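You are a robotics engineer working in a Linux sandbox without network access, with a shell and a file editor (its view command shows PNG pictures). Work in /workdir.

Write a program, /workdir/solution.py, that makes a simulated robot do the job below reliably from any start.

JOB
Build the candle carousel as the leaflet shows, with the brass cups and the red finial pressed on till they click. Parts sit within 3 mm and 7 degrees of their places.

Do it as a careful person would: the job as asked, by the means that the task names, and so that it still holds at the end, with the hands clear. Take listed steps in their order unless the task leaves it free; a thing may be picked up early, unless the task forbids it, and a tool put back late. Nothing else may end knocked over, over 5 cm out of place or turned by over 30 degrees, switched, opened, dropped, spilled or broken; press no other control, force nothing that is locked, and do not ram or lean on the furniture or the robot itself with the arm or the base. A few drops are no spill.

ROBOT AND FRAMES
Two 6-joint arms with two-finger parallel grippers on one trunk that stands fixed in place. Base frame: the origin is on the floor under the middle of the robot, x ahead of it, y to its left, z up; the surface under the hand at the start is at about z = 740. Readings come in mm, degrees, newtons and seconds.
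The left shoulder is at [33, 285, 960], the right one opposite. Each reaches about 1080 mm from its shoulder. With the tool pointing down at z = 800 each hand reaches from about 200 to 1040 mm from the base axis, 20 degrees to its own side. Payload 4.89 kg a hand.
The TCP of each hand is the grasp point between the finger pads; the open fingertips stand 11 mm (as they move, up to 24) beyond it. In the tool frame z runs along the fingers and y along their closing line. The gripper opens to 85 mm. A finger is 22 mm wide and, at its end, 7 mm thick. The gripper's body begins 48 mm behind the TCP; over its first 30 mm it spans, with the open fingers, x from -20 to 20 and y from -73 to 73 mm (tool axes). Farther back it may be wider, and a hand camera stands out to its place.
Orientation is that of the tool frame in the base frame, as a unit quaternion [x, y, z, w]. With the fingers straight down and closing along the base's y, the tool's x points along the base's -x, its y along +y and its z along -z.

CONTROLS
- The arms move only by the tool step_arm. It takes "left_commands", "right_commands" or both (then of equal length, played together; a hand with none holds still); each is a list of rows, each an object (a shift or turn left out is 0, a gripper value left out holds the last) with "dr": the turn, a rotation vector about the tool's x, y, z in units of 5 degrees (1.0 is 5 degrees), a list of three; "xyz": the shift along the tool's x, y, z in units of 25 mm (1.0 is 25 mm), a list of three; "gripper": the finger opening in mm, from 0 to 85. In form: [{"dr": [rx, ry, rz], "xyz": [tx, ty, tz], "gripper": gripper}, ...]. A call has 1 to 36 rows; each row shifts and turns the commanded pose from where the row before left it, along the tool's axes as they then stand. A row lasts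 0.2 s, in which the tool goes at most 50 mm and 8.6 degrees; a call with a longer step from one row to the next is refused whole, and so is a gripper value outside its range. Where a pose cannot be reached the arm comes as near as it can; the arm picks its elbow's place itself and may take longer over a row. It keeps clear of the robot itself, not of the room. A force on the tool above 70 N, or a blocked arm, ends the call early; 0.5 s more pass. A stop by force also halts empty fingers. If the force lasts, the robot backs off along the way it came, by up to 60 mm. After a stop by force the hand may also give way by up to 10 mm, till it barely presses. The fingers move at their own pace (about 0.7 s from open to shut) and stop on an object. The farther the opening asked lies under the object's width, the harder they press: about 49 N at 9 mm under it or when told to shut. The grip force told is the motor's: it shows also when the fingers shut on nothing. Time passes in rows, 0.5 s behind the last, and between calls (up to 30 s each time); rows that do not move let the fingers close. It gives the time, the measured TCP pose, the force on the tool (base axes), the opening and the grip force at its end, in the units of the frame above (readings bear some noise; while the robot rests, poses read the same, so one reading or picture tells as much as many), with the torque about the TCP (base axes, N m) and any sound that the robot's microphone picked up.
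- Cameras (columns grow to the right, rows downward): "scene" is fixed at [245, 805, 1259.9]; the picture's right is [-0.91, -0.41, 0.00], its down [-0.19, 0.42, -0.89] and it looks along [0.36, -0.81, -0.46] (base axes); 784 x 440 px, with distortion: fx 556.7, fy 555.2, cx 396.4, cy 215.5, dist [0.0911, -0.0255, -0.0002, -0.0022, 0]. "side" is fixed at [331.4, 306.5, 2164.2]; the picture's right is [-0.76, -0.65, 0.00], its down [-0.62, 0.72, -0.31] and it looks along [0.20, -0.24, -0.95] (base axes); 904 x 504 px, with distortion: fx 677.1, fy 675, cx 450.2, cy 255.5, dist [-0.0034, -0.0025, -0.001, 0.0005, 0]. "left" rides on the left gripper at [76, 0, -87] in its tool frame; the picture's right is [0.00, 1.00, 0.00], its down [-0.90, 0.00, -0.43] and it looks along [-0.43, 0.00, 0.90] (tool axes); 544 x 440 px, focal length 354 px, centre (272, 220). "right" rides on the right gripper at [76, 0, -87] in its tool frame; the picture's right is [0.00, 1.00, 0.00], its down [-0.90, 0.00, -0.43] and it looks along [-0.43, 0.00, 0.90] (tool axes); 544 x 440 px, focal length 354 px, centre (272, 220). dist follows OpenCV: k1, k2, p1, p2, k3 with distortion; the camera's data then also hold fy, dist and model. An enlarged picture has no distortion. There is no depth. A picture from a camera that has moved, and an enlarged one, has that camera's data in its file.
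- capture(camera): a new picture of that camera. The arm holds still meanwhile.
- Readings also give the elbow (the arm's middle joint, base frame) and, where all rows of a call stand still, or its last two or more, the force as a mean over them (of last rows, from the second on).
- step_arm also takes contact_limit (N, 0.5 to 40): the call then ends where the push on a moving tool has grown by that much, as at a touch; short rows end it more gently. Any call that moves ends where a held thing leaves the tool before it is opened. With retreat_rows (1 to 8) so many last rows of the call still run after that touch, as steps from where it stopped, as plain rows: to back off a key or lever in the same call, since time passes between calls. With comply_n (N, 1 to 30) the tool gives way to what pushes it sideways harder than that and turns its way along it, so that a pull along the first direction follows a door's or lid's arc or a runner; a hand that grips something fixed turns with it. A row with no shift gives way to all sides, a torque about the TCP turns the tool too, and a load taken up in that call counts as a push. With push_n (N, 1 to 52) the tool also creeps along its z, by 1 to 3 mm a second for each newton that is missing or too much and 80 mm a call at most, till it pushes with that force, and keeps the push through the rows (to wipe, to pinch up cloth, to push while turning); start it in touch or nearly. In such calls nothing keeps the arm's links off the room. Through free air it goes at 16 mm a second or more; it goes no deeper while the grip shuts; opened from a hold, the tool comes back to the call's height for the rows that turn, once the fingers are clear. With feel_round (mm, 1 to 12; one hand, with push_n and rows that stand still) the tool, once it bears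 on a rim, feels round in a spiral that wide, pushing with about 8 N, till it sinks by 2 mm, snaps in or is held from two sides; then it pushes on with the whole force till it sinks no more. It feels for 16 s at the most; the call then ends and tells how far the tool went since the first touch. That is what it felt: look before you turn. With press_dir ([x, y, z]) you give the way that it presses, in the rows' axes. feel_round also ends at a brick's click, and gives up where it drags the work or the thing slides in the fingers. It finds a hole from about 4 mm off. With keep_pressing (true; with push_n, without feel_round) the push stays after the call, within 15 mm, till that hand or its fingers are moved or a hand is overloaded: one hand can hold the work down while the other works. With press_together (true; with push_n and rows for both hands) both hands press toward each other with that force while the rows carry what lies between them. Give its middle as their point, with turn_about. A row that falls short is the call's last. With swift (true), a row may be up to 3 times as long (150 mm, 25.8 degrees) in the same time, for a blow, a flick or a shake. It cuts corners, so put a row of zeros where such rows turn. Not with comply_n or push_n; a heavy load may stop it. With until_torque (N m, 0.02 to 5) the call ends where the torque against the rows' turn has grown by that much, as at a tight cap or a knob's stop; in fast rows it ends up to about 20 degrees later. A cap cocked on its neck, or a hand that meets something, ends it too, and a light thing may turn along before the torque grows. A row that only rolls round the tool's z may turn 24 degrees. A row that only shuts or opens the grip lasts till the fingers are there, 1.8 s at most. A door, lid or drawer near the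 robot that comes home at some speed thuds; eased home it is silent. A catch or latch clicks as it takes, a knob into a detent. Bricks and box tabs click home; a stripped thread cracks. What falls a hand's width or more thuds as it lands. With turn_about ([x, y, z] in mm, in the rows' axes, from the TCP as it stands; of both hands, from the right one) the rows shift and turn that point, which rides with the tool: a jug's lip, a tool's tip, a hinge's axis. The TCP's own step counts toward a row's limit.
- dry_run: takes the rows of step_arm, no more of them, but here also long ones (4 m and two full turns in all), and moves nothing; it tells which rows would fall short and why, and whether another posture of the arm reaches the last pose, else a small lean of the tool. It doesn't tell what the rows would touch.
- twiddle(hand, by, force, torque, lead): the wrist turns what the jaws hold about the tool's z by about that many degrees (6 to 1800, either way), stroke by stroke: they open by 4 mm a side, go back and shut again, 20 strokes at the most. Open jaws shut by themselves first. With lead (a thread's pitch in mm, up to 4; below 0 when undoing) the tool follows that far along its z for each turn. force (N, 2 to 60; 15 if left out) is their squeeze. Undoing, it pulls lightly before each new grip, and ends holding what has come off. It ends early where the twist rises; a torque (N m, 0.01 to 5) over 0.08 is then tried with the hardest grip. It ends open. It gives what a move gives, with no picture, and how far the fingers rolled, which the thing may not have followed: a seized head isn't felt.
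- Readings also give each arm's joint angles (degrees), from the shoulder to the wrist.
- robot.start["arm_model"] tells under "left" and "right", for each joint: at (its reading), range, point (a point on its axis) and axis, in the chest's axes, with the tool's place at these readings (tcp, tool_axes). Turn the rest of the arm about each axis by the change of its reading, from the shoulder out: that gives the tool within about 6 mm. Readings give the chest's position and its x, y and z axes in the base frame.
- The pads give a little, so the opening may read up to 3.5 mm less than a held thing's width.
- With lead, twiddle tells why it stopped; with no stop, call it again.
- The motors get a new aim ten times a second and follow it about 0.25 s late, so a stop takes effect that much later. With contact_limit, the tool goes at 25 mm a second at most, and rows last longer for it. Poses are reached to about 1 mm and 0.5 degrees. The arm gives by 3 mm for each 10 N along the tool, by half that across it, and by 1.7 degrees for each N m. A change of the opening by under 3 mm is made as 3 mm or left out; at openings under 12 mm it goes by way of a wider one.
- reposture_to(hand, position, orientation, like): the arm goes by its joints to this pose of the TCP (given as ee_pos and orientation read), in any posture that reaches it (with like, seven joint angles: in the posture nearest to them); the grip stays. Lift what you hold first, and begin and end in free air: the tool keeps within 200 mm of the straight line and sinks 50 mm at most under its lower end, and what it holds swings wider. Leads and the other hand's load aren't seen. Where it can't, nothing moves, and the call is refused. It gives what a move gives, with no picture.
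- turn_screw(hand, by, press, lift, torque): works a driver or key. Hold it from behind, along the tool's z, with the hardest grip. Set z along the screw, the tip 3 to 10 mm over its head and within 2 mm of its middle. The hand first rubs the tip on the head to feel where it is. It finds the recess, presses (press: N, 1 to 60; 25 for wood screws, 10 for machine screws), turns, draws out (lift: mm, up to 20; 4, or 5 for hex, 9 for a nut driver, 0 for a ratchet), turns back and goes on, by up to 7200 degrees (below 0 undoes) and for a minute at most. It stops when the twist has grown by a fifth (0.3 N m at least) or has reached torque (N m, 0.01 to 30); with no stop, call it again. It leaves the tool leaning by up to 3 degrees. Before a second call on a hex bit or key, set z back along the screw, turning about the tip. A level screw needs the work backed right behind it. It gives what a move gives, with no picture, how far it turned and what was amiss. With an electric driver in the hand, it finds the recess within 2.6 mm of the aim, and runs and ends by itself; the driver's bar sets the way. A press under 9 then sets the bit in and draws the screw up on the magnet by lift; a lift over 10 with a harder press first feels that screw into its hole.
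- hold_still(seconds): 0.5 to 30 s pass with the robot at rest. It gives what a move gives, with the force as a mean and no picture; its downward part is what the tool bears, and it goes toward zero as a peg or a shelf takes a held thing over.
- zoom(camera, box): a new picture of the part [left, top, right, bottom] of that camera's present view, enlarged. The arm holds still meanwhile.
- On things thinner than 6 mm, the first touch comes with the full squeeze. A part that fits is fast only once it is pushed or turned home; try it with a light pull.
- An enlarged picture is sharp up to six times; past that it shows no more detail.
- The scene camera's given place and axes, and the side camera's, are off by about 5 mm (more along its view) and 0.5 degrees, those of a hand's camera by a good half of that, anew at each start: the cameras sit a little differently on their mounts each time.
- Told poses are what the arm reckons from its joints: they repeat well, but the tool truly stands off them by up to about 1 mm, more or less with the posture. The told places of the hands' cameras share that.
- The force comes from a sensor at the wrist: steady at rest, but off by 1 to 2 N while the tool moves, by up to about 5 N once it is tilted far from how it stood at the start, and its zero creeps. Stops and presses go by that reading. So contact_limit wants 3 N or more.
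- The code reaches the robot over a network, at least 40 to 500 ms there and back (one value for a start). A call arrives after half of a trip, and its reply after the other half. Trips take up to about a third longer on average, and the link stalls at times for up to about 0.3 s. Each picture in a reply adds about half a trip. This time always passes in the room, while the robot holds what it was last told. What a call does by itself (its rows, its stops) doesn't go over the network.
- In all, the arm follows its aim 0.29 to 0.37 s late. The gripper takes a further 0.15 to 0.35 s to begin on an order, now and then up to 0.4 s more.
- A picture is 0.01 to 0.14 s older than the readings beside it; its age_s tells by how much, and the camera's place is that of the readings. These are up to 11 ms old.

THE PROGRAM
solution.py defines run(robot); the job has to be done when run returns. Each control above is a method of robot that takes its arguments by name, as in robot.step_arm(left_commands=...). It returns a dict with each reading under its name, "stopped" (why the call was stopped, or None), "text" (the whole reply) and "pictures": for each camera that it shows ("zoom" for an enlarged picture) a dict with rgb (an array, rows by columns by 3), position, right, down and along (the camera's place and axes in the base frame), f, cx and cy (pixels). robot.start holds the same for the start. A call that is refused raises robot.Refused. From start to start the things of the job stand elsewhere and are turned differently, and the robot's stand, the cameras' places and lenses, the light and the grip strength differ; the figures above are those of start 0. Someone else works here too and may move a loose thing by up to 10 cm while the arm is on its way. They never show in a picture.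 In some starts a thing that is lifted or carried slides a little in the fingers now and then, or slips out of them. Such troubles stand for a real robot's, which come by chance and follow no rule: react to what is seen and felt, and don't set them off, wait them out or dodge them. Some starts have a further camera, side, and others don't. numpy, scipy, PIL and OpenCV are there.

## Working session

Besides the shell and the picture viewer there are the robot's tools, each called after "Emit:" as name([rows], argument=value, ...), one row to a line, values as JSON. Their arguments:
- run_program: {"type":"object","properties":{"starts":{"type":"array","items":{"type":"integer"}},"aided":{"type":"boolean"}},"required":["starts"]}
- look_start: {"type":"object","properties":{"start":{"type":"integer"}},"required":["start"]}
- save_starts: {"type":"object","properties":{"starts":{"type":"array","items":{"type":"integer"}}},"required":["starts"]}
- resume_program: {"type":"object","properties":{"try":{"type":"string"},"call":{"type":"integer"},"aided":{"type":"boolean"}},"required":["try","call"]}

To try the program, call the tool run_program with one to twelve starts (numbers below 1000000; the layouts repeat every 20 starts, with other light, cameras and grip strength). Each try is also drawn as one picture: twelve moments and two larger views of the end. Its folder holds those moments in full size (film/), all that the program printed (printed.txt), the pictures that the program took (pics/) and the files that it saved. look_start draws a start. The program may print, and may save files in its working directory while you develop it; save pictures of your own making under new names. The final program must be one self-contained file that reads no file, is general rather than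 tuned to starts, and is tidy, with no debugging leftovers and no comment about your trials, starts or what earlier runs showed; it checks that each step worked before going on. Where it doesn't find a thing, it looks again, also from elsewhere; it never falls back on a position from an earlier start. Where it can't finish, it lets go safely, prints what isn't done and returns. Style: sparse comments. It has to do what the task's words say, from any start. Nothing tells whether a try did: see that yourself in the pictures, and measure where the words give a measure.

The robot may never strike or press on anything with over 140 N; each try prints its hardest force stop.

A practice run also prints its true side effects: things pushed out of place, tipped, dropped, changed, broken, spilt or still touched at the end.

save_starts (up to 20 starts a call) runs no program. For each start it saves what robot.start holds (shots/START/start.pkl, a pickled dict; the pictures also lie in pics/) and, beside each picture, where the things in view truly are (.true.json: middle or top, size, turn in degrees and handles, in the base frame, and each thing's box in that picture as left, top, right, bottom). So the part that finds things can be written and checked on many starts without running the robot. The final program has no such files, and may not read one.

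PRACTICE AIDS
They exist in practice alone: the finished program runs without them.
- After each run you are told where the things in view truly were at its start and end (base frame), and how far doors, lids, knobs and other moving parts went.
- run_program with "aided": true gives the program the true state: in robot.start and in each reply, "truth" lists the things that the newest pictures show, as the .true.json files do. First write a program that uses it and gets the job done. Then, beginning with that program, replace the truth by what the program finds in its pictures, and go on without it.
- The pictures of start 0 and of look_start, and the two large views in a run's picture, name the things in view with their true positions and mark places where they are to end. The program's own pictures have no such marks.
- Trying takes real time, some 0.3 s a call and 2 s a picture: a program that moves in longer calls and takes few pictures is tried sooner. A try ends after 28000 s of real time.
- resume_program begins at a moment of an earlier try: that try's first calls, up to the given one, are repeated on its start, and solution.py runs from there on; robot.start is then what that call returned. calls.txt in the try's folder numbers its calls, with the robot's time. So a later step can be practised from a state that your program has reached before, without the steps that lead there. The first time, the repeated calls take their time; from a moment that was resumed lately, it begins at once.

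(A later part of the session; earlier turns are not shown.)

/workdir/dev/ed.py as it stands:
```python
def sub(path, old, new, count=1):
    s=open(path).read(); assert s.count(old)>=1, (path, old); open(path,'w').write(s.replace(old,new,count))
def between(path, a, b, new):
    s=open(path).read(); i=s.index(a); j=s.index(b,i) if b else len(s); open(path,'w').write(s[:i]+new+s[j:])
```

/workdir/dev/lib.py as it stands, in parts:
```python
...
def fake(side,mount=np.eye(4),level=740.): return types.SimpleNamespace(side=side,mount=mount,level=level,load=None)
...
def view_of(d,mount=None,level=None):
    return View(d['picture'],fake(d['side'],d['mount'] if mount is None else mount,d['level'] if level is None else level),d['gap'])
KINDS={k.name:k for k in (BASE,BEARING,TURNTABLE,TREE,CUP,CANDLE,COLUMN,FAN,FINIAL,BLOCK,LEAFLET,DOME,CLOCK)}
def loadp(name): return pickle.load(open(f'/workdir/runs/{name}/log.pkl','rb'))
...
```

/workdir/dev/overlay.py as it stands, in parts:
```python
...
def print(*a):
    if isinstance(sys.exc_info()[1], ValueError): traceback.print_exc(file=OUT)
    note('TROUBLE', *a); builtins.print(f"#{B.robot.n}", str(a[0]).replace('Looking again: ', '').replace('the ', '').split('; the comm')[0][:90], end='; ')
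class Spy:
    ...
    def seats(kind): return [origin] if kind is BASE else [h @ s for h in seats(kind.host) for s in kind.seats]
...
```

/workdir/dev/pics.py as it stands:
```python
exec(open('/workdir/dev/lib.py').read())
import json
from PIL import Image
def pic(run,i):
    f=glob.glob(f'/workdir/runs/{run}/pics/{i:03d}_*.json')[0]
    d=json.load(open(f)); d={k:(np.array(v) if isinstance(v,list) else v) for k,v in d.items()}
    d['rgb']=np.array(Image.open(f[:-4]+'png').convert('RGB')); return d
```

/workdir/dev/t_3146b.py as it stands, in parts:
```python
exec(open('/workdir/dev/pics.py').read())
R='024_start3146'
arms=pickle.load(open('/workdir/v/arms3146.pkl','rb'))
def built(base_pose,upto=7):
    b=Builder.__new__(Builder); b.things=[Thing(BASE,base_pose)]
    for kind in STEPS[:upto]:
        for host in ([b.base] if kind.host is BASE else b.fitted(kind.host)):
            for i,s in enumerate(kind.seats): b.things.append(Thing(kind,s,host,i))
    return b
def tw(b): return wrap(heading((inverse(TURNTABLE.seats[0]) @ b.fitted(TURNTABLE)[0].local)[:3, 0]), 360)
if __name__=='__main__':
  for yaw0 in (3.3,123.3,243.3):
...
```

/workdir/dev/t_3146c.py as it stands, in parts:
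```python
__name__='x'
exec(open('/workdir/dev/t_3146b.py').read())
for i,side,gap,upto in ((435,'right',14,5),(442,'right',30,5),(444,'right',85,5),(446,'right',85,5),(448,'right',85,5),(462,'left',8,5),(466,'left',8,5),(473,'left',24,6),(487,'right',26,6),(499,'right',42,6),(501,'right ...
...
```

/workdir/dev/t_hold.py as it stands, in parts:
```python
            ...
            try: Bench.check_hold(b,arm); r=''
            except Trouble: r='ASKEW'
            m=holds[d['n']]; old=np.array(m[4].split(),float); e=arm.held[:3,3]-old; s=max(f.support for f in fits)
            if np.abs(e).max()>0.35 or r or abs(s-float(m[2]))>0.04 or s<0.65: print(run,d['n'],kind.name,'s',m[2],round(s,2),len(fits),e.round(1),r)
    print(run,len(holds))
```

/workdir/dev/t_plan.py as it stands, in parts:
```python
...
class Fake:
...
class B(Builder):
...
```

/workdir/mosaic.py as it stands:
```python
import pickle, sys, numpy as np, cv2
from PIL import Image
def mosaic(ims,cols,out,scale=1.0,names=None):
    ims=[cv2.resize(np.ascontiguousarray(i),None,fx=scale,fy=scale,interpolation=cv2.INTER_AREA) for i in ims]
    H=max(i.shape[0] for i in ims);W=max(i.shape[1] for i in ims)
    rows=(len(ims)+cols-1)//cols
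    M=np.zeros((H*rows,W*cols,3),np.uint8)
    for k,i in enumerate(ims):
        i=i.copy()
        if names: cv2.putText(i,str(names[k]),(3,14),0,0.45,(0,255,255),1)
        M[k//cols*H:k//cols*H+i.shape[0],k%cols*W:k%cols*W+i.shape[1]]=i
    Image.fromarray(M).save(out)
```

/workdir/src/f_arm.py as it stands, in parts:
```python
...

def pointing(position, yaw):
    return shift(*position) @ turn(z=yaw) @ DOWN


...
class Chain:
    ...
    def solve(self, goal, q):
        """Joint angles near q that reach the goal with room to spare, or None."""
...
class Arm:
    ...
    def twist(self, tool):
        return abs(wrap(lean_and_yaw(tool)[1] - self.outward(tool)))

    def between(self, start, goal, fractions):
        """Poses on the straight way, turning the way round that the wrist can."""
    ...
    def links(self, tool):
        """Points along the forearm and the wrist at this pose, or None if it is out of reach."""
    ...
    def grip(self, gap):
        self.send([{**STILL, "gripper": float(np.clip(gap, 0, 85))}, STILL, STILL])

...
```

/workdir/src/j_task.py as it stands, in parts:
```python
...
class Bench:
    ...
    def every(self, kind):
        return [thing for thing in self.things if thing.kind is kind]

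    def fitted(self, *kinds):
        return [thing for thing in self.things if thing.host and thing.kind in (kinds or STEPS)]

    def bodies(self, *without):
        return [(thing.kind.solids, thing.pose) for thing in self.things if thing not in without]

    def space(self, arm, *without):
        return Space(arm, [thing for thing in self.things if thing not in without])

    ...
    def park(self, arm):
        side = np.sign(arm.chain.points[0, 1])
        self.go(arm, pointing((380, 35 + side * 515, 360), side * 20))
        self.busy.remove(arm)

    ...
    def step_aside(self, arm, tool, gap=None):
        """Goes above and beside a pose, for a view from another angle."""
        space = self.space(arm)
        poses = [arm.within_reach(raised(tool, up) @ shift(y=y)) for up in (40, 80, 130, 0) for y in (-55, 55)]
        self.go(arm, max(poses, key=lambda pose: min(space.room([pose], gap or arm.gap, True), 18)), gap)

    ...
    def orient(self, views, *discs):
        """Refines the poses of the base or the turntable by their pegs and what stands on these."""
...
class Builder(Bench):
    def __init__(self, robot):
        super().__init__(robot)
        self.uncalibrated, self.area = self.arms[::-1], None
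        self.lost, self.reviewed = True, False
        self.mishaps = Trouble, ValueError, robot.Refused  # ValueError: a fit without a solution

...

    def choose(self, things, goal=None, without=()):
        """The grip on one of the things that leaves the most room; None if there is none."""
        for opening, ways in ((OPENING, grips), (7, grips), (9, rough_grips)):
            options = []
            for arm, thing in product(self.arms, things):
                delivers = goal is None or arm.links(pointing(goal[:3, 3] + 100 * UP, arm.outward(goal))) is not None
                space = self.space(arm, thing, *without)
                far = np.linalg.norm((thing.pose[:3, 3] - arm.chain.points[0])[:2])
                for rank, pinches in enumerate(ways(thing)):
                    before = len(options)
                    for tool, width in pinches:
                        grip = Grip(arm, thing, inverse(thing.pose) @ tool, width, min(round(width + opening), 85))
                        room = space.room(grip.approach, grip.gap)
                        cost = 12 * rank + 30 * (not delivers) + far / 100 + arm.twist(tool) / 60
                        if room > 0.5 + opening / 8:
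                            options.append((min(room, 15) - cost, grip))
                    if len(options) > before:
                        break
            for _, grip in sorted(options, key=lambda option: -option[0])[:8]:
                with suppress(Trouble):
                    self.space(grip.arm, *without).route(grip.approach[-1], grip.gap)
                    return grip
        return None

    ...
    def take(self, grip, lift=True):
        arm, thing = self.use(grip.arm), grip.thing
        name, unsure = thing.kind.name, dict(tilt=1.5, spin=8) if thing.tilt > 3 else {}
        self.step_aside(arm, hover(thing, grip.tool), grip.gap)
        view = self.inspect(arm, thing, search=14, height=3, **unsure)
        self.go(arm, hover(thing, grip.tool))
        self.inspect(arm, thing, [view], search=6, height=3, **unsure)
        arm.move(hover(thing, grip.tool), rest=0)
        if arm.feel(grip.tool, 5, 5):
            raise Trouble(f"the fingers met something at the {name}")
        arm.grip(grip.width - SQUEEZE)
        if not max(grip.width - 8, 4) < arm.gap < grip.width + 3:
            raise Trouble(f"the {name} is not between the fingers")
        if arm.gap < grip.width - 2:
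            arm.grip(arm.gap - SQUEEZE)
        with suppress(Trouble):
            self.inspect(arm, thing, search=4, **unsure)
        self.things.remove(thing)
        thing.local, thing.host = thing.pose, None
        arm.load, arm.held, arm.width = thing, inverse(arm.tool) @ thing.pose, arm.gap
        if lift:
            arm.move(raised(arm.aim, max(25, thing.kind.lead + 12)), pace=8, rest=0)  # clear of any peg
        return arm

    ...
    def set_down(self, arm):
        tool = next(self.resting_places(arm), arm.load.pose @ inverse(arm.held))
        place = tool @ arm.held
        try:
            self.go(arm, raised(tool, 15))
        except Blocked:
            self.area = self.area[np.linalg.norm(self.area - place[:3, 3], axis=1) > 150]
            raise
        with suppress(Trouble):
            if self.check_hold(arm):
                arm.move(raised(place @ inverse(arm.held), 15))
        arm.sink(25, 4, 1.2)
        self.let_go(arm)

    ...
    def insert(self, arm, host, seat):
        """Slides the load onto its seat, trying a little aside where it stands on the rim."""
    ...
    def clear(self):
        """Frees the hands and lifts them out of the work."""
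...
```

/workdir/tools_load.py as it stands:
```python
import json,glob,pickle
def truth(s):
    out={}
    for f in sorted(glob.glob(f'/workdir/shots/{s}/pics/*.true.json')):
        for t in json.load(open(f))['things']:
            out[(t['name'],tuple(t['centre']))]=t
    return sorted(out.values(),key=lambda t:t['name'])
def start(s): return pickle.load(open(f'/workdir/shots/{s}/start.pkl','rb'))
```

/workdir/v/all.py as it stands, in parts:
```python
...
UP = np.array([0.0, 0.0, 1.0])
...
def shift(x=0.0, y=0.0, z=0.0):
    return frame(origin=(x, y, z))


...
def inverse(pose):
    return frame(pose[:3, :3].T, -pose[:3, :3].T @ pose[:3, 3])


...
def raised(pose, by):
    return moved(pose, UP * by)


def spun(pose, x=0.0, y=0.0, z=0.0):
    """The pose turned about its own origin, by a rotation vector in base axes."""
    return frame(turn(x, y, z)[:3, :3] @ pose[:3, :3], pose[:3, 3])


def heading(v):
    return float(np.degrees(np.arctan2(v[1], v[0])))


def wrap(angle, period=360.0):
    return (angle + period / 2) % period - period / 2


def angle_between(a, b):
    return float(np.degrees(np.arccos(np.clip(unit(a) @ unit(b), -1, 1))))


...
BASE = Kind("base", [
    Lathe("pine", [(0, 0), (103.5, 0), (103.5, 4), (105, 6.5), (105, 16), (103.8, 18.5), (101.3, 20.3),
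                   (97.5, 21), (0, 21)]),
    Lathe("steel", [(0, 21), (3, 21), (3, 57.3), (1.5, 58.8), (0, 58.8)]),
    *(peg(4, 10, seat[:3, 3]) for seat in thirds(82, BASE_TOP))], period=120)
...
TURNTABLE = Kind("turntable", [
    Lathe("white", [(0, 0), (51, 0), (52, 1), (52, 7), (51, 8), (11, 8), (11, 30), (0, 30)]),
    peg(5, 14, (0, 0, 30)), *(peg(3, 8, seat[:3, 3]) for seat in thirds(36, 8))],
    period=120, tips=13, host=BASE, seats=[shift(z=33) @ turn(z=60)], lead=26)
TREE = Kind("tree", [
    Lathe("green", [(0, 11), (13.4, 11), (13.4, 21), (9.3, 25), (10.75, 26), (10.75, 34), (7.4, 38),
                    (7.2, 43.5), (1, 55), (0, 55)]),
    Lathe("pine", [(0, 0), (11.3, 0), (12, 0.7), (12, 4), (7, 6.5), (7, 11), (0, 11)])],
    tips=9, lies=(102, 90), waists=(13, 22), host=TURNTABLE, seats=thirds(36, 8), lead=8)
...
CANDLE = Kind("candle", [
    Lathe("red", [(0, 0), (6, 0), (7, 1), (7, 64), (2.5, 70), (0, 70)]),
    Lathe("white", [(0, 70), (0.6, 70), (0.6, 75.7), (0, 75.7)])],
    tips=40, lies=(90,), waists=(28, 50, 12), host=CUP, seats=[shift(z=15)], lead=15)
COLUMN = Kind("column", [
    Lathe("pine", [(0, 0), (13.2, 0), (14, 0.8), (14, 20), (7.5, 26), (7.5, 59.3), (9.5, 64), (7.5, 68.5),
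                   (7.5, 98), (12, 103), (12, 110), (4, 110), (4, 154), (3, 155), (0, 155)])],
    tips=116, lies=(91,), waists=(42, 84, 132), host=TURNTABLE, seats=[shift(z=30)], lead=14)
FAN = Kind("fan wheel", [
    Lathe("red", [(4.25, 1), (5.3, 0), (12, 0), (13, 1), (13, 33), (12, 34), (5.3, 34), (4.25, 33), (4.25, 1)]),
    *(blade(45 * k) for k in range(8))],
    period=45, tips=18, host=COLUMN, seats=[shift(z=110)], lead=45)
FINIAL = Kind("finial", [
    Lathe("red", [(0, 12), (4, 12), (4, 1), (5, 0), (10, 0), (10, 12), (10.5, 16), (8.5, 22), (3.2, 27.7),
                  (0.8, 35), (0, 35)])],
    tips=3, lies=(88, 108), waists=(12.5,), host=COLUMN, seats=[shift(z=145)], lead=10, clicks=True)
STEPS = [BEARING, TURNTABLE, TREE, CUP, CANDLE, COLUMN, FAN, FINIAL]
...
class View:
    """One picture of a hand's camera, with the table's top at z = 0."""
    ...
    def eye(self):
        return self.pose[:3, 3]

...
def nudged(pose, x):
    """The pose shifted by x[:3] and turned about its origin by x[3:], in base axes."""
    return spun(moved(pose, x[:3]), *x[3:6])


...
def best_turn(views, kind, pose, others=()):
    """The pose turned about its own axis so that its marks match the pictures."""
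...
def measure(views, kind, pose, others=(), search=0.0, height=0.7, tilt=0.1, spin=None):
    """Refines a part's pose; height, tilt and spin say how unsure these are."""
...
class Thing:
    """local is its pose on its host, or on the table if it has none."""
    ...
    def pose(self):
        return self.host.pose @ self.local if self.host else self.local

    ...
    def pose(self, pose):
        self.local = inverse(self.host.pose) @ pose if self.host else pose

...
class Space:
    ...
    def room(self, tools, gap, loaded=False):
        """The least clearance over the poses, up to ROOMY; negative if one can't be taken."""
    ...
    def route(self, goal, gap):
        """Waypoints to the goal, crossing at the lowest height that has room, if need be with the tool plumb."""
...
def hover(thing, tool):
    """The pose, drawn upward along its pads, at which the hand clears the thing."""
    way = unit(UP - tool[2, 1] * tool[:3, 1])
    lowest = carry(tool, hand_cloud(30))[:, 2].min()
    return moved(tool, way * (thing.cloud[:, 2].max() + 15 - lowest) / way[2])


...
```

```bash
cd /workdir; ls runs | tail -5; ls runs/026_start3146; cat dev/show.sh; grep -v '^  #' runs/026_start3146/log.txt | cut -c1-230 | awk -F'[# ]' '$2<=270'
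```

```text
024_start1304
024_start2725
024_start3146
024_start4567
026_start3146
calls.txt
film
film.png
log.pkl
log.txt
pics
printed.txt
solution.py
#!/bin/bash
# show.sh rundir from to [all]
awk -v a=$2 -v b=$3 -v all=$4 '{ if (match($0,/#[0-9]+/)) { n=substr($0,RSTART+1,RLENGTH-1)+0; if (n>=a && n<=b && (all!="" || substr($0,1,1)=="#")) print substr($0,1,210) } }' /workdir/runs/$1/log.txt
#18 find leaflet 2/2 [0.85 [816  21   3] 0] [0.82 [816 720   2] 0] next [0.56 [817 -46   0] 0]
#18 find base 1/1 [0.74 [575  14  -1] 0] next
#18 orient turntable -8.3 s=0.76
#18 find fan wheel 1/1 [0.95 [ 701 -290    0] 0] next
#18 find clock 1/1 [0.78 [518 494  -1] 0] next
#18 find candle block 1/1 [0.96 [ 507 -228    1] 0] next
#18 find finial 1/1 [0.88 [715 340  10] 88] next
#18 find glass dome 1/1 [0.46 [694 533   0] 0] next [0.22 [533 527   0] 0]
#24   sits? tree off [-1.8 -2.4 -0. ] [ 0. -0. -0.] s=0.77
#24   sits? tree off [ 2.8 -0.9 -0. ] [ 0.  -0.2 -0. ] s=0.57
#24 review ['tree'] twist -8.1 88 91 83 82 85 87 77 84 93 88 86 93 90 78 79 82 84 60 83 90 89 86 91 90 77 75 87 85 57 88 0 90 89
#24 TROUBLE Looking again: out of place: tree
#40 find leaflet 2/2 [0.89 [817  21   3] 0] [0.87 [817 720   1] 0] next
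#40 find base 1/1 [0.72 [575  14  -1] 0] next
#40 find fan wheel 1/1 [0.95 [ 701 -290    1] 0] next
#40 find clock 1/1 [0.37 [514 496   0] 0] next [0.32 [515 509   0] 0]
#40 find candle block 1/1 [0.94 [ 507 -228    1] 0] next
#40 find tree 1/1 [0.57 [585 -20  42] 0] next [0.57 [584 -20  42] 0]
#40 find finial 1/1 [0.80 [715 340  10] 88] next [0.57 [725 336   0] 0]
#40 find glass dome 1/1 [0.49 [695 532   0] 0] next [0.24 [495 553   0] 0]
#40 find tree 4/4 [0.57 [585 -20  42] 0] [0.48 [577 -33  58] 102] [0.45 [527 -63 181] 0] [0.51 [596   8  91] 0] next [0.57 [584 -20  42] 0]
#52 study tree [585. -20.  69.] 0 -> True [584. -20.  71.] 14 s=[0.88, 0.89, 0.91] 
#52 set_aside column [575.  14. 140.] 0
#52 take column left tilt=0 pitch=0 lean=0 twist=7 width=8 gap=24
#54 inspect column at [574.6  14.2  63.4] x=[-0.3  0.5  0.5  0.1  0.  -0. ] s=0.86 n=280 
#58 inspect column at [574.2  14.1  64.6] x=[-0.4 -0.1  1.1  0.1 -0.1 -0. ] s=0.86 n=555 
#62 inspect column at [574.2  13.6  64.4] x=[ 0.  -0.5 -0.2  0.  -0.  -0. ] s=0.80 n=232 
#63 set_down
#67 hold column SLID x=[-0.   0.1  1.4  0.   0. ] s=0.76/2 held=[ -0.3  -0.3 141.3] 0 
#71 take tree right tilt=14 pitch=0 lean=14 twist=64 width=27 gap=43
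#76 inspect tree at [590.8 -17.9  43.9] x=[ 8.1 -5.   0.1 -0.2 -0.7 -2.2] s=0.38 n=366 
#76 TROUBLE Looking again: the tree is not where it was
#93 find leaflet 1/2 [0.92 [818  20   1] 0] next [0.72 [818 -91   1] 0]
#93 find base 1/1 [0.74 [575  14  -1] 0] next
#93 find fan wheel 1/1 [0.94 [ 701 -290    0] 0] next
#93 find clock 1/1 [0.56 [520 496   0] 0] next [0.25 [560 590   0] 0]
#93 find candle block 1/1 [0.90 [ 507 -228    1] 0] next
#93 find tree 1/1 [0.80 [590 -18  41] 0] next [0.51 [591 -21  31] 0]
#93 find finial 1/1 [0.82 [716 340  10] 88] next
#93 find column 1/1 [0.80 [411 200   1] 0] next
#93 find glass dome 0/1 next [0.26 [652 644   0] 0]
#93 find tree 4/4 [0.80 [590 -18  41] 0] [0.46 [591 -38  55] 90] [0.50 [574  37 201] 0] [0.45 [601 -13  58] 102] next [0.51 [591 -21  31] 0]
#103 study tree [590. -18.  68.] 0 -> True [590. -19.  68.] 0 s=[0.91, 0.88, 0.83] 
#103 take tree right tilt=0 pitch=0 lean=0 twist=70 width=27 gap=43
#109 inspect tree at [591.5 -18.9  40.8] x=[ 1.  -0.3 -0.   0.   0.   0. ] s=0.90 n=362 
#113 inspect tree at [592.  -19.4  42.7] x=[ 0.5 -0.6  1.8  0.   0.   0. ] s=0.83 n=726 
#117 inspect tree at [592.8 -19.1  41.5] x=[ 0.8  0.3 -1.2  0.   0.   0. ] s=0.82 n=344 
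#120 inspect base at [576.1  13.5  -0.1] x=[ 0.5 -0.4 -0.1 -0.  -0.   0. ] s=0.89 n=124 
#121 inspect turntable at [576.5  13.4  32.9] x=[ 1.   0.   0.  -0.   0.   1.5] s=0.85 n=504 
#122 hold tree x=[-0.5  0.2  0.8  0.2  0. ] s=0.87/2 held=[-0.1 -0.2 33. ] 0 
#126 hold tree x=[-0.3  0.   0.4  0.   0. ] s=0.82/2 held=[-0.2 -0.2 33.1] 0 
#131 press 8 off [ 0.1 -0.3  0.3] -> [-0.4 -0.4 -0.7] 
#134 inspect tree at [591.9 -18.4  41. ] x=[-0.6  0.4  0.   0.3  0.1 -0. ] s=0.85 n=358 
#141 review [] twist -7.3 83 85 77 85 88 88 93 94 90 87 91 89 78 85 82 83 86 91 91 81 92 89 76 85 83 83 88 85 92 86
#141 align 7.3
#141 take tree left tilt=0 pitch=0 lean=0 twist=5 width=27 gap=43
#145 inspect tree at [538.4  17.3  40.8] x=[-1.   0.6 -0.1  0.  -0.   0. ] s=0.87 n=365 
#147 inspect tree at [538.3  17.3  41.4] x=[-0.1 -0.   0.6  0.   0.  -0. ] s=0.84 n=721 
#151 inspect tree at [538.   17.   41.3] x=[-0.3 -0.4 -0.1  0.  -0.   0. ] s=0.83 n=342 
#160 review [] twist -1.0 78 83 71 83 88 91 89 85 84 82 84 83 77 83 84 88 90 92 79 86 91 87 77 84 84 88 89 88 84 82
#160 take column left tilt=0 pitch=0 lean=0 twist=4 width=8 gap=24
#162 inspect column at [410.4 200.1   0.8] x=[-0.6 -0.3  0.1  0.   0.  -0. ] s=0.82 n=277 
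#164 inspect column at [410.5 200.3   0.7] x=[ 0.1  0.1 -0.2  0.   0.  -0. ] s=0.82 n=549 
#168 inspect column at [410.5 200.    0.6] x=[-0.1 -0.3 -0.1  0.1 -0.  -0. ] s=0.78 n=230 
#171 inspect base at [574.4  14.1  -0. ] x=[ 0.2  0.4  0.1 -0.  -0.  -0. ] s=0.97 n=134 
#172 inspect turntable at [574.   14.   33.1] x=[-0.1  0.3  0.   0.  -0.  -0. ] s=0.85 n=460 
#173 hold column x=[ 0.   0.1  0.1  0.  -0. ] s=0.76/2 held=[  0.8  -0.6 139.8] 0 
#175 hold column x=[ 0.   0.  -0.1  0.  -0. ] s=0.78/2 held=[  0.8  -0.5 139.7] 0 
#179 press 8 off [ 0.2 -0.1  0.2] -> [ 0.3 -0.1  0.2] 
#182 inspect column at [574.2  14.2  63.1] x=[ 0.2  0.1  0.   0.3 -0.1 -0. ] s=0.84 n=274 
#188 review [] twist -0.8 89 84 75 83 87 87 88 92 83 82 92 93 87 76 83 83 88 90 83 76 79 88 93 88 83 83 73 87 85 85 83 81 89
#188 take fan wheel right tilt=0 pitch=0 lean=0 twist=15 width=26 gap=42
#191 inspect fan wheel at [ 700.6 -290.1    0.5] x=[ 0.  -0.5  0.4 -0.   0.  -0.1] s=0.90 n=860 
#193 inspect fan wheel at [ 700.7 -290.1    0.6] x=[ 0.1 -0.   0.1 -0.   0.   0. ] s=0.89 n=1710 
#197 inspect fan wheel at [ 701.1 -289.6    0.5] x=[ 0.4  0.6 -0.1 -0.   0.  -0. ] s=0.88 n=877 
#201 inspect base at [576.2  12.9  -0.1] x=[ 2.1 -0.9 -0.  -0.   0.   0. ] s=0.92 n=41 
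#202 inspect column at [575.8  13.   63.1] x=[-0.2  0.3  0.   0.1  0.  -0. ] s=0.84 n=192 
#203 hold fan wheel x=[ 0.1  0.3 -0.1  0.2 -0.1] s=0.82/2 held=[-0.1 -0.3 41.3] 0 
#205 hold fan wheel x=[ 0.1  0.1 -0.1  0.  -0. ] s=0.81/2 held=[-0.1 -0.3 41.2] 0 
#210 press 8 off [-0.5  0.7  0.5] -> [-0.6  0.9  0.5] 
#213 inspect fan wheel at [575.8  13.7 173.2] x=[-0.1  0.2  0.1  0.1 -0.2 -0.3] s=0.81 n=840 
#219 review [] twist -0.9 92 91 81 83 83 87 93 77 0 86 93 85 93 88 79 83 0 0 85 86 80 85 85 84 95 88 83 82 84 89 0 90 88 74 89 80
#219 take finial left tilt=88 pitch=58 lean=30 twist=168 width=20 gap=36
#223 inspect finial at [715.7 339.9   9.3] x=[-0.4 -0.2 -0.7 -0.1 -0.5  0.5] s=0.96 n=157 
#223 TROUBLE Looking again: the left arm has no clear way
#241 find leaflet 2/2 [0.76 [817  19   1] 0] [0.73 [816 720   0] 0] next [0.57 [817 -61   1] 0]
#241 find base 1/1 [0.64 [575  14   1] 0] next
#241 find clock 1/1 [0.77 [518 495   0] 0] next
#241 find candle block 1/1 [0.94 [ 507 -228    1] 0] next
#241 find finial 1/1 [0.90 [715 340  10] 88] next
#241 find glass dome 1/1 [0.45 [693 533  -1] 0] next [0.30 [696 526   1] 0]
#241 find finial 2/4 [0.90 [715 340  10] 88] [0.38 [745 376  10] 88] next [0.52 [705 346  10] 88]
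#253 study finial [732. 338.  11.] 88 -> True [733. 337.  10.] 88 s=[0.98, 0.94, 0.98] 
#260 review [] twist -0.8 88 84 75 85 87 87 76 0 84 74 91 82 93 88 78 83 85 86 91 88 75 84 90 83 93 88 78 80 75 87 93 89 80 80 85 84
#260 take finial left tilt=88 pitch=58 lean=30 twist=167 width=20 gap=36
#265 inspect finial at [715.7 339.9   9.1] x=[ 0.2  0.1 -0.5 -0.  -0.2  0.9] s=0.96 n=155 
#265 TROUBLE Looking again: the left arm has no clear way
```

View /workdir/runs/026_start3146/film.png

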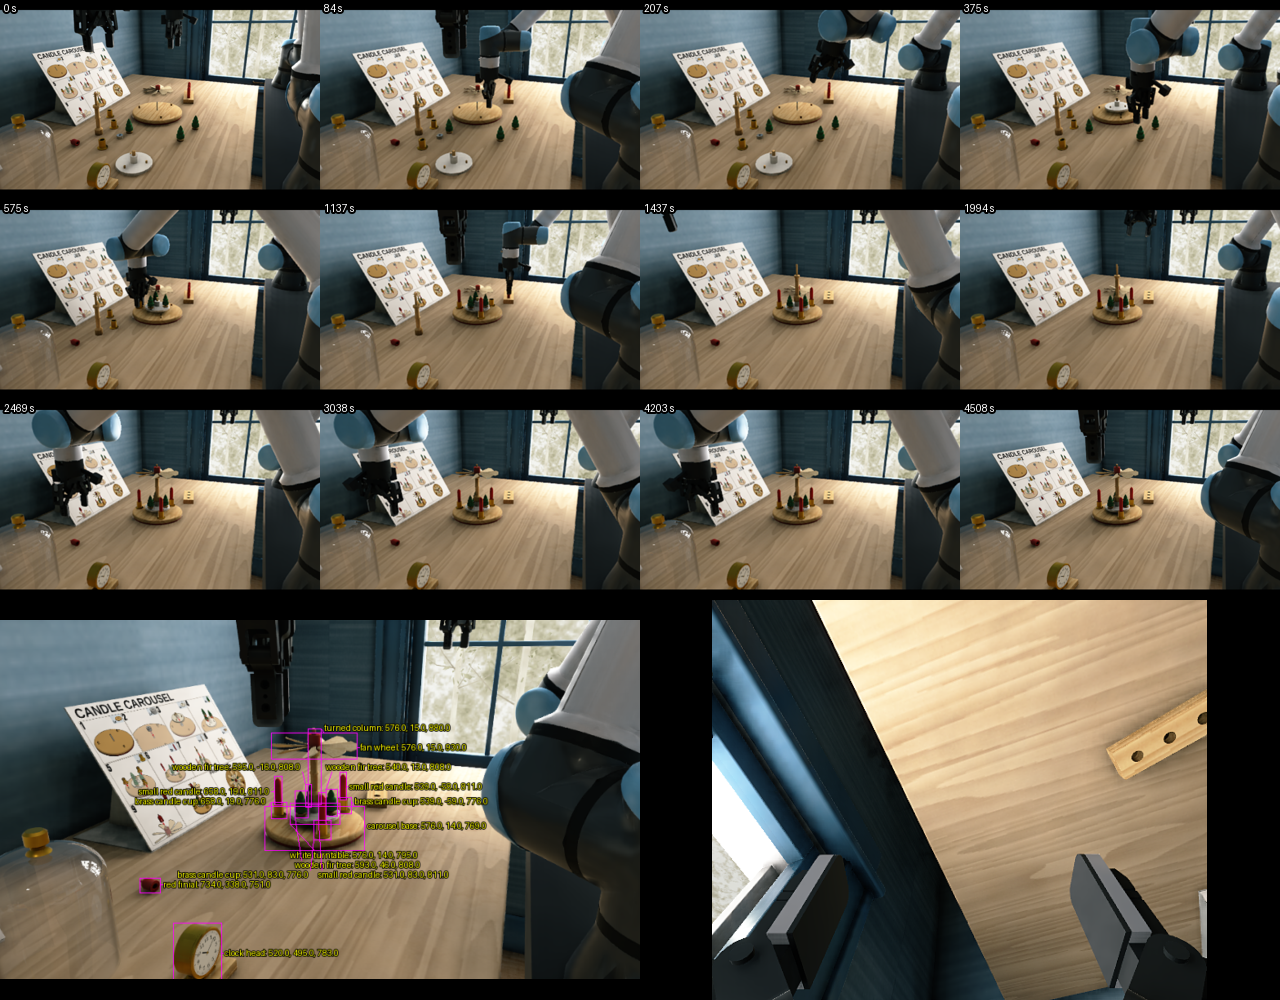

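```bash
cd /workdir; cat > dev/t_026.py <<'E'
exec(open('/workdir/dev/lib.py').read())
L=loadp('026_start3146')
ds=[d for d in L['views'] if 19<=d['n']<=62 and not d.get('tag')]+[d for d in L['views'] if d['n'] in (76,99)]
print([d['n'] for d in ds])
mosaic([view_of(d).rgb for d in ds][:12],4,'/workdir/v/m1.png',0.72,[d['n'] for d in ds])
E
python3 dev/t_026.py; dev/show.sh 026_start3146 1 19 all | grep '^  #' | cut -c1-150; dev/show.sh 026_start3146 219 226 all | cut -c1-170
```

```text
[20, 22, 24, 44, 48, 52, 54, 58, 62, 76, 99]
  #2 t=1282.0 l 3r  [576.9, 15.1, 997.6] F [0.28, 0.43, 0.36] g 24.3 0.1  
  #3 t=1284.8 l 9r  [577.0, 15.0, 1047.0] F [0.1, 0.3, 0.1] g 24.3 0.1  
  #4 t=1286.4 r 3r  [379.2, -479.9, 1100.3] F [0.09, 0.1, -0.14] g 85.2 0.0  
  #5 t=1288.8 r 6r  [380.2, -479.5, 1100.5] F [-0.21, 0.24, 0.21] g 85.2 0.0  
  #6 t=1292.7 l 14r  [524.1, 130.5, 1112.7] F [0.05, 0.2, 0.25] g 84.9 0.1  
  #8 t=1297.2 l 14r  [746.9, 133.9, 1111.9] F [-0.73, 0.32, 0.86] g 84.9 0.1  
  #10 t=1302.1 l 16r  [755.8, 420.1, 1111.7] F [-0.02, 0.25, 0.36] g 84.9 0.1  
  #12 t=1306.5 l 14r  [526.1, 420.3, 1113.0] F [-0.15, 0.38, 0.38] g 84.9 0.0  
  #14 t=1310.8 l 13r  [381.9, 550.3, 1100.4] F [0.47, 0.32, 0.54] g 84.9 0.1  
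  #15 t=1315.4 r 17r  [523.0, -200.0, 1112.5] F [-1.04, 0.39, -0.52] g 85.2 0.1  
  #17 t=1319.8 r 14r  [753.8, -199.6, 1112.0] F [-1.58, -0.07, -0.03] g 85.2 0.1  
  #19 t=1355.2 r 22r  [530.8, 150.2, 1064.0] F [1.5, 0.6, -0.95] g 85.2 0.0  
#219 review [] twist -0.9 92 91 81 83 83 87 93 77 0 86 93 85 93 88 79 83 0 0 85 86 80 85 85 84 95 88 83 82 84 89 0 90 88 74 89 80
#219 take finial left tilt=88 pitch=58 lean=30 twist=168 width=20 gap=36
  #220 t=2145.8 r 36r  [380.2, -479.6, 1098.6] F [0.56, 0.67, -0.02] g 84.9 0.0  
  #221 t=2154.7 l 36r  [743.1, 392.1, 1010.3] F [-0.4, 0.5, 0.2] g 36.0 0.2  
  #222 t=2157.5 l 9r  [750.1, 391.9, 842.1] F [-0.07, 0.55, 0.22] g 36.0 0.1  
#223 inspect finial at [715.7 339.9   9.3] x=[-0.4 -0.2 -0.7 -0.1 -0.5  0.5] s=0.96 n=157 
#223 TROUBLE Looking again: the left arm has no clear way
  #224 t=2166.6 l 3r  [750.1, 391.8, 842.1] F [-0.14, 0.58, 0.25] g 36.0 0.0  
  #225 t=2169.4 l 9r  [750.0, 391.6, 892.3] F [-0.5, 0.8, -0.2] g 36.0 0.0  
  #226 t=2177.9 l 36r  [583.9, 123.4, 1113.2] F [-0.1, 0.7, 0.3] g 85.2 0.1  
```

View /workdir/v/m1.png

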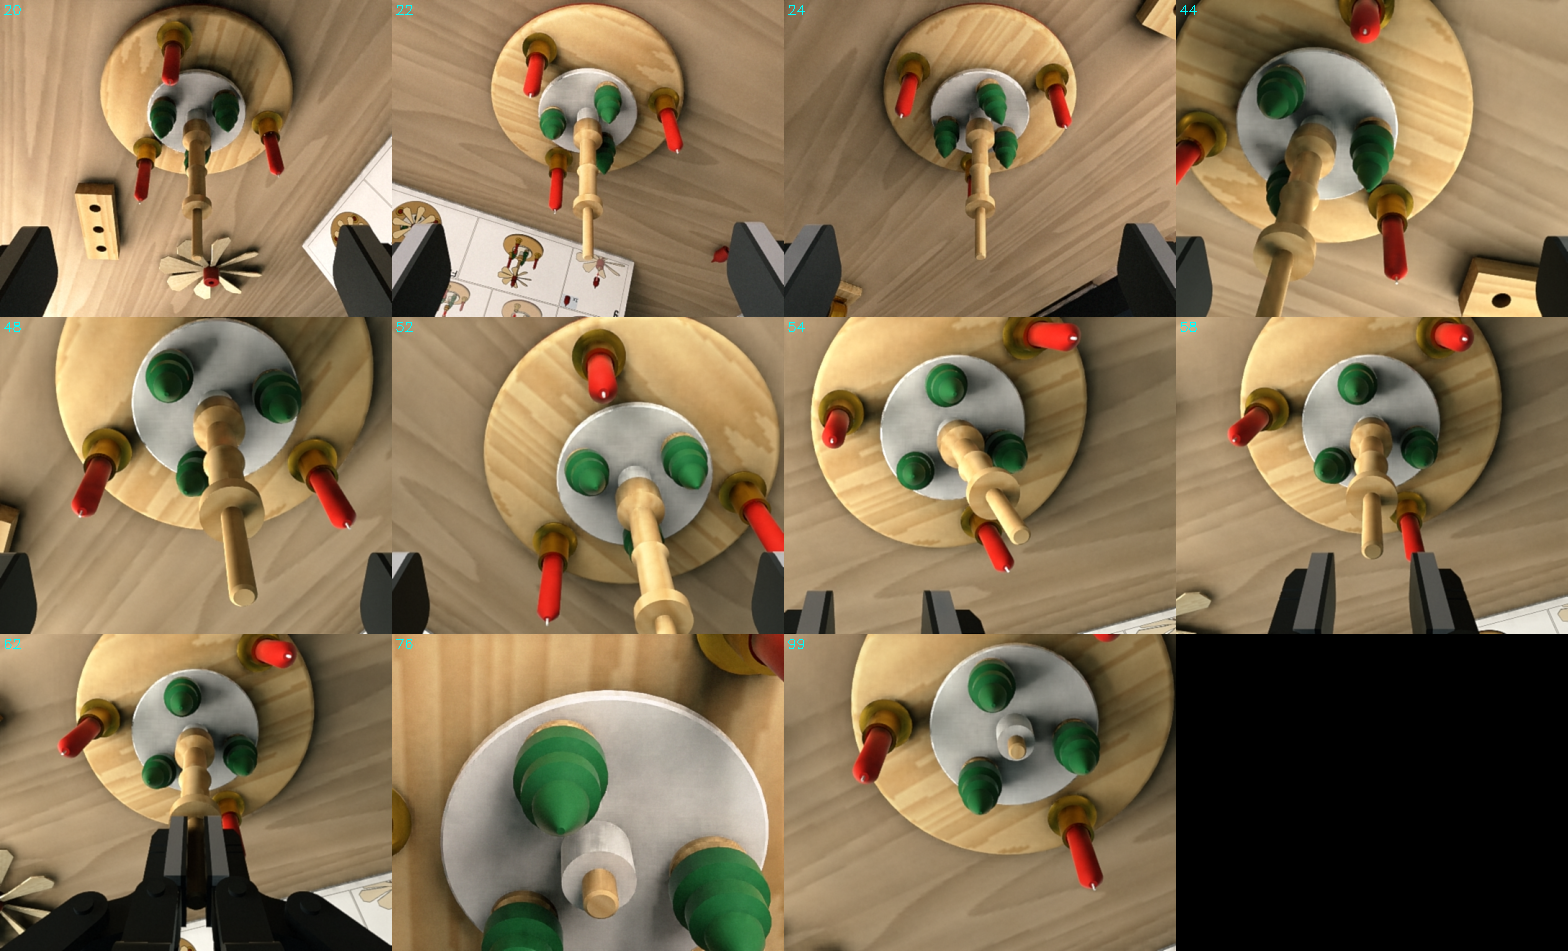

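```bash
cd /workdir; cat > dev/t_026b.py <<'E'
exec(open('/workdir/dev/t_plan.py').read().split("def fall")[0])
L=loadp('026_start3146')
d=[d for d in L['views'] if d['n']==223][0]
b=B(Fake(3146)); b.log=[]
b.things=[Thing(KINDS[n],p) for n,p,_ in d['things']]
for a in b.arms: b.park(a)
fin=b.every(FINIAL)[0]; print(fin.pose[:3,3],heading(fin.pose[:3,2]),fin.tilt)
g=b.choose([fin],b.every(COLUMN)[0].pose); arm=g.arm
print(arm.side,arm.twist(g.tool),[b.space(arm,fin).room([p],g.gap) for p in g.approach])
def q_of(tool):
    s,q=arm.home
    for p in arm.between(s,tool,(0.35,0.7,1)):
        q=arm.chain.solve(p,q)
        if q is None: return None
    return q
print(arm.chain.limits.T)
b.step_aside(arm,hover(fin,g.tool),g.gap); print('aside',arm.aim[:3,3],q_of(arm.aim),arm.twist(arm.aim))
fin.pose=nudged(fin.pose,np.array([-0.4,-0.2,-0.7,-0.1,-0.5,0.5]))
goal=hover(fin,g.tool); sp=b.space(arm); print('goal',goal[:3,3],q_of(goal),arm.twist(goal),sp.room([goal],36),sp.room([arm.aim],36))
for up in range(0,300,25):
    p=raised(goal,up); print(up,q_of(p),round(sp.room([p],36),1),round(arm.twist(p),1),round(sp.room([raised(arm.aim,up)],36),1))
try: print([p[:3,3] for p in sp.route(goal,36)])
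except Trouble as e: print(e)
E
python3 dev/t_026b.py
```

```text
[716.1  340.09  10.  ] -8.029553099583714 88.18529998946654
left 167.58869514479977 [25.0, 25.0, 25.0, 25.0]
[[-170.  -95.    2.  -66. -170. -175.]
 [ 170.  112.  164.  273.  170.  175.]]
aside [747.67 391.18 100.6 ] [ -6.28  52.61  55.06  78.28  97.14 167.57] 163.06034461216166
goal [739.46 336.77  60.05] None 168.07192024513984 -1.0 25.0
0 None -1.0 168.1 25.0
25 None -1.0 168.1 25.0
50 None -1.0 168.1 25.0
75 None -1.0 168.1 25.0
100 None -1.0 168.1 25.0
125 None -1.0 168.1 25.0
150 None -1.0 168.1 25.0
175 None -1.0 168.1 25.0
200 None -1.0 168.1 25.0
225 None -1.0 168.1 25.0
250 None -1.0 168.1 -1.0
275 None -1.0 168.1 -1.0
the left arm has no clear way
```

```bash
cd /workdir; cat > dev/t_lean.py <<'E'
exec(open('/workdir/dev/lib.py').read())
import re
def reviews(run):
    L=loadp(run); ns=[int(m.group(1)) for m in re.finditer(r'^#(\d+) review',open(f'/workdir/runs/{run}/log.txt').read(),re.M)]
    for n in ns[:5]:
        ds=[d for d in L['views'] if d['n']<=n][-3:]; nxt=[d for d in L['views'] if d['n']>n]
        yield n,ds
def state(d):
    b=Builder.__new__(Builder); base=[p for n,p,h in d['things'] if n=='base'][0]; b.things=[Thing(BASE,base)]
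    for kind in STEPS:
        for n,p,h in d['things']:
            if h and n==kind.name:
                host,i=min(((host,i) for host in ([b.base] if kind.host is BASE else b.fitted(kind.host)) for i in range(len(kind.seats))),key=lambda o:np.linalg.norm((o[0].pose@kind.seats[o[1]]-p)[:3,3]))
                b.things.append(Thing(kind,inverse(host.pose)@p,host,i))
    return b
for run in sys.argv[1:]:
  for n,ds in reviews(run):
    b=state(ds[0]); out={}
    for d in ds:
        view=view_of(d); b.orient([view],b.base,*b.fitted(TURNTABLE))
        for k,t in enumerate(b.fitted(TREE,CANDLE,COLUMN)):
            seat=t.host.pose@t.kind.seats[t.seat]
            r=[]
            for tilt in (1,5):
                pose,fit=measure([view],t.kind,seat,b.bodies(t),search=2,height=0.2,tilt=tilt); m=inverse(seat)@pose
                r.append(f"{np.linalg.norm(m[:3,3]):.1f}/{angle_between(m[:3,2],UP):.0f}/{fit.support*100:.0f}")
            if fit.count>25 and (np.linalg.norm(m[:3,3])>1.5 or angle_between(m[:3,2],UP)>2.5 or fit.support<0.6): out.setdefault(t.kind.name+str(k),[]).append(' '.join(r)+f' n{fit.count}')
    print(run,n,out,flush=True)
E
ls -d runs/02[0-2]*; python3 dev/t_lean.py 026_start3146 $(ls runs | grep '^02[0-2]' | head -8)
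```

```text
runs/020_start13
runs/020_start14
runs/020_start15
runs/020_start16
runs/021_start17
runs/021_start18
runs/021_start32
runs/021_start39
runs/022_start40
runs/022_start44
runs/022_start49
runs/022_start51
026_start3146 24 {'tree2': ['2.9/0/77 3.1/1/85 n28', '1.6/0/60 1.5/0/58 n112', '2.9/0/57 3.5/1/57 n115']}
026_start3146 141 {}
026_start3146 160 {}
026_start3146 188 {}
026_start3146 219 {}Traceback (most recent call last):
  File "/workdir/dev/t_lean.py", line 17, in <module>
    for n,ds in reviews(run):
                ~~~~~~~^^^^^
  File "/workdir/dev/t_lean.py", line 4, in reviews
    L=loadp(run); ns=[int(m.group(1)) for m in re.finditer(r'^#(\d+) review',open(f'/workdir/runs/{run}/log.txt').read(),re.M)]
  File "<string>", line 28, in loadp
FileNotFoundError: [Errno 2] No such file or directory: '/workdir/runs/020_start13/log.pkl'
```

```bash
cd /workdir; ls runs/*/log.pkl | tr '\n' ' '; ls runs/020_start13 runs/022_start51 | head -20; cat > dev/t_lean2.py <<'E'
exec(open('/workdir/dev/pics.py').read())
import re
src=open('/workdir/dev/t_3146b.py').read(); exec(src[src.index('def built'):src.index("if __name__")])
run=sys.argv[1]
ids=sorted(int(f.split('/')[-1].split('_')[0]) for f in glob.glob(f'/workdir/runs/{run}/pics/*_zoom.json'))[-3:]
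ps=[pic(run,i) for i in ids]
# where the three view axes meet
A=sum(np.eye(3)-np.outer(p['along'],p['along']) for p in ps); c=np.linalg.solve(A,sum((np.eye(3)-np.outer(p['along'],p['along']))@p['position'] for p in ps))
views=[View(p,fake('x'),85) for p in ps]
b=built(shift(c[0],c[1],0),8); keep=b.things; b.things=[t for t in keep if t.kind not in (FAN,)]
for _ in range(2): b.orient(views,b.base,*b.fitted(TURNTABLE))
b.things=keep; fan=b.fitted(FAN)[0]; fan.pose=measure(views,FAN,best_turn(views,FAN,fan.pose))[0]
out={}; N=0
for view in views:
    b.orient([view],b.base,*b.fitted(TURNTABLE))
    for k,t in enumerate(b.fitted(TREE,CANDLE,COLUMN,FAN)):
        seat=t.pose
        pose,fit=measure([view],t.kind,seat,b.bodies(t),search=2,height=0.2,tilt=1); m=inverse(seat)@pose
        if fit.count>25:
            N+=1
            if np.linalg.norm(m[:3,3])>1.5 or fit.support<0.68: out.setdefault(t.kind.name+str(k),[]).append(f"{np.linalg.norm(m[:3,3]):.1f}/{fit.support*100:.0f}/n{fit.count}")
print(run,N,round(wrap(tw(b),120),1),out)
E
ls runs | grep '^02[0-4]' | grep -v 3146 | xargs -P 4 -n 1 python3 dev/t_lean2.py 2>&1 | tail -30
```

```text
runs/003_start0/log.pkl runs/005_start19/log.pkl runs/006_start0/log.pkl runs/022_start40/log.pkl runs/022_start44/log.pkl runs/022_start49/log.pkl runs/022_start51/log.pkl runs/026_start3146/log.pkl runs/020_start13:
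calls.txt
film
film.png
log.txt
pics
printed.txt
solution.py
surveys.pkl

runs/022_start51:
calls.txt
film
film.png
log.pkl
log.txt
pics
printed.txt
solution.py
surveys.pkl
Still running in the background as job /tmp/bash_jobs.1000/15853acf8703 (pid 3920).
```

```bash
nproc; uptime; free -g | head -2; ps aux --sort=-%cpu | head -6 | cut -c1-170; df -h /workdir | tail -1
```

```text
2
 11:25:50 up  8:49,  0 users,  load average: 4.01, 3.57, 2.09
               total        used        free      shared  buff/cache   available
Mem:               3           0           2           0           0           3
USER       PID %CPU %MEM    VSZ   RSS TTY      STAT START   TIME COMMAND
/dev/vda        252G  3.5G   78G   5% /
```

```bash
cd /workdir; cat > v/patch2.py <<'E'
import sys; sys.path.insert(0,'dev')
from ed import *
J='src/j_task.py'
sub(J,'''        self.lost, self.reviewed = True, False
        self.mishaps''','''        self.lost, self.reviewed, self.failed_grips = True, False, []
        self.mishaps''')
sub(J,'''    def choose(self, things''','''    def promising(self, arm, tool):
        """Whether the wrist has some turn to spare there, and such a grip hasn't failed twice."""
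        failures = sum(np.linalg.norm((tool - failed)[:3] * [50, 50, 50, 1]) < 12 for failed in self.failed_grips)
        return failures < 2 and all(arm.links(spun(tool, z=spare)) is not None for spare in (-3, 3))

    def choose(self, things''')
sub(J,"if room > 0.5 + opening / 8:","if room > 0.5 + opening / 8 and self.promising(arm, tool):")
sub(J,'''        self.step_aside(arm, hover(thing, grip.tool), grip.gap)
''','''        self.failed_grips.append(grip.tool)
        self.step_aside(arm, hover(thing, grip.tool), grip.gap)
''')
sub(J,'''        self.things.remove(thing)
''','''        self.failed_grips.clear()
        self.things.remove(thing)
''')
sub(J,'''        except Blocked:
            self.area = self.area[np.linalg.norm(self.area - place[:3, 3], axis=1) > 150]
''','''        except Trouble:
            if not arm.emptied:
                self.area = self.area[np.linalg.norm(self.area - place[:3, 3], axis=1) > 150]
''')
E
sleep 240; cat /tmp/bash_jobs.1000/15853acf8703/stdout | tail -22
```

```text
printed.txt
solution.py
surveys.pkl
020_start15 23 2.1 {'candle4': ['1.6/83/n31']}
020_start14 23 -1.1 {'fan wheel7': ['2.9/84/n673', '2.2/83/n690'], 'candle3': ['1.7/90/n56']}
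020_start13 22 2.2 {'fan wheel7': ['3.2/82/n709', '3.8/84/n698'], 'tree0': ['2.7/44/n38']}
020_start16 22 -0.6 {'candle4': ['1.6/87/n62', '0.8/64/n40'], 'candle5': ['1.7/85/n61', '1.6/85/n63'], 'fan wheel7': ['3.6/85/n674', '4.2/84/n687'], 'candle3': ['2.8/81/n45']}
021_start17 22 -1.0 {'candle4': ['1.6/87/n60']}
021_start32 20 -2.0 {'fan wheel7': ['3.3/84/n700', '3.9/77/n707'], 'tree0': ['0.9/52/n48']}
021_start18 21 -0.7 {'candle3': ['2.0/84/n58'], 'candle4': ['2.3/86/n58', '3.9/57/n42'], 'candle5': ['2.1/89/n61', '2.5/86/n63'], 'fan wheel7': ['3.2/82/n672', '4.4/84/n703']}
021_start39 22 -0.5 {'candle3': ['2.2/86/n59', '2.2/89/n33', '4.2/85/n61'], 'candle4': ['2.7/93/n58'], 'candle5': ['2.4/81/n61', '1.9/89/n61'], 'fan wheel7': ['2.0/84/n718']}
022_start44 20 0.3 {'candle4': ['0.9/66/n35'], 'fan wheel7': ['2.1/87/n703']}
022_start40 21 -2.0 {'tree1': ['1.8/14/n56'], 'candle5': ['1.8/28/n33', '1.8/55/n56'], 'column6': ['0.7/52/n86', '0.7/56/n106', '0.4/26/n69'], 'fan wheel7': ['1.0/31/n693', '0.9/27/n695', '1.1/26/n724'], 'candle3': ['1.4/56/n27'], 'candle4': ['0.9/41/n42']}
022_start49 18 1.0 {'fan wheel7': ['4.5/39/n698', '3.4/34/n696', '3.6/31/n704'], 'tree0': ['0.2/66/n72']}
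022_start51 20 -0.4 {'candle3': ['1.5/80/n61', '2.3/85/n61'], 'candle4': ['2.8/91/n59', '0.8/64/n28'], 'candle5': ['1.7/83/n61', '1.8/85/n62'], 'fan wheel7': ['2.0/82/n701', '2.7/82/n702']}
023_start200 20 1.6 {'fan wheel7': ['2.5/85/n685', '2.2/86/n720', '3.1/73/n697'], 'candle3': ['2.7/40/n27'], 'candle4': ['1.5/78/n35']}
023_start221 19 -0.6 {'candle3': ['1.3/60/n31', '1.9/87/n60'], 'column6': ['0.4/46/n60'], 'fan wheel7': ['4.7/32/n698', '2.5/35/n690', '2.6/30/n689'], 'candle4': ['1.9/78/n62'], 'tree1': ['0.7/45/n71']}
023_start263 23 -0.1 {'candle4': ['2.0/78/n60', '3.5/90/n67', '1.5/79/n37'], 'candle3': ['5.1/42/n45', '3.7/74/n47'], 'candle5': ['3.3/82/n59', '1.6/87/n62']}
023_start242 22 0.9 {'fan wheel7': ['1.5/83/n704', '1.6/84/n678'], 'tree0': ['0.6/64/n28'], 'candle3': ['1.7/74/n37'], 'candle4': ['1.6/86/n38']}
024_start1304 22 -0.4 {'column6': ['0.4/42/n79', '0.5/54/n115'], 'fan wheel7': ['0.8/29/n687', '3.7/29/n698', '0.6/26/n702'], 'tree0': ['0.1/62/n74'], 'candle4': ['2.8/55/n40']}
024_start4567 22 -0.6 {'candle4': ['1.6/88/n64'], 'fan wheel7': ['1.9/85/n703', '2.4/84/n686']}
024_start2725 22 0.6 {'candle5': ['1.7/86/n62']}
```

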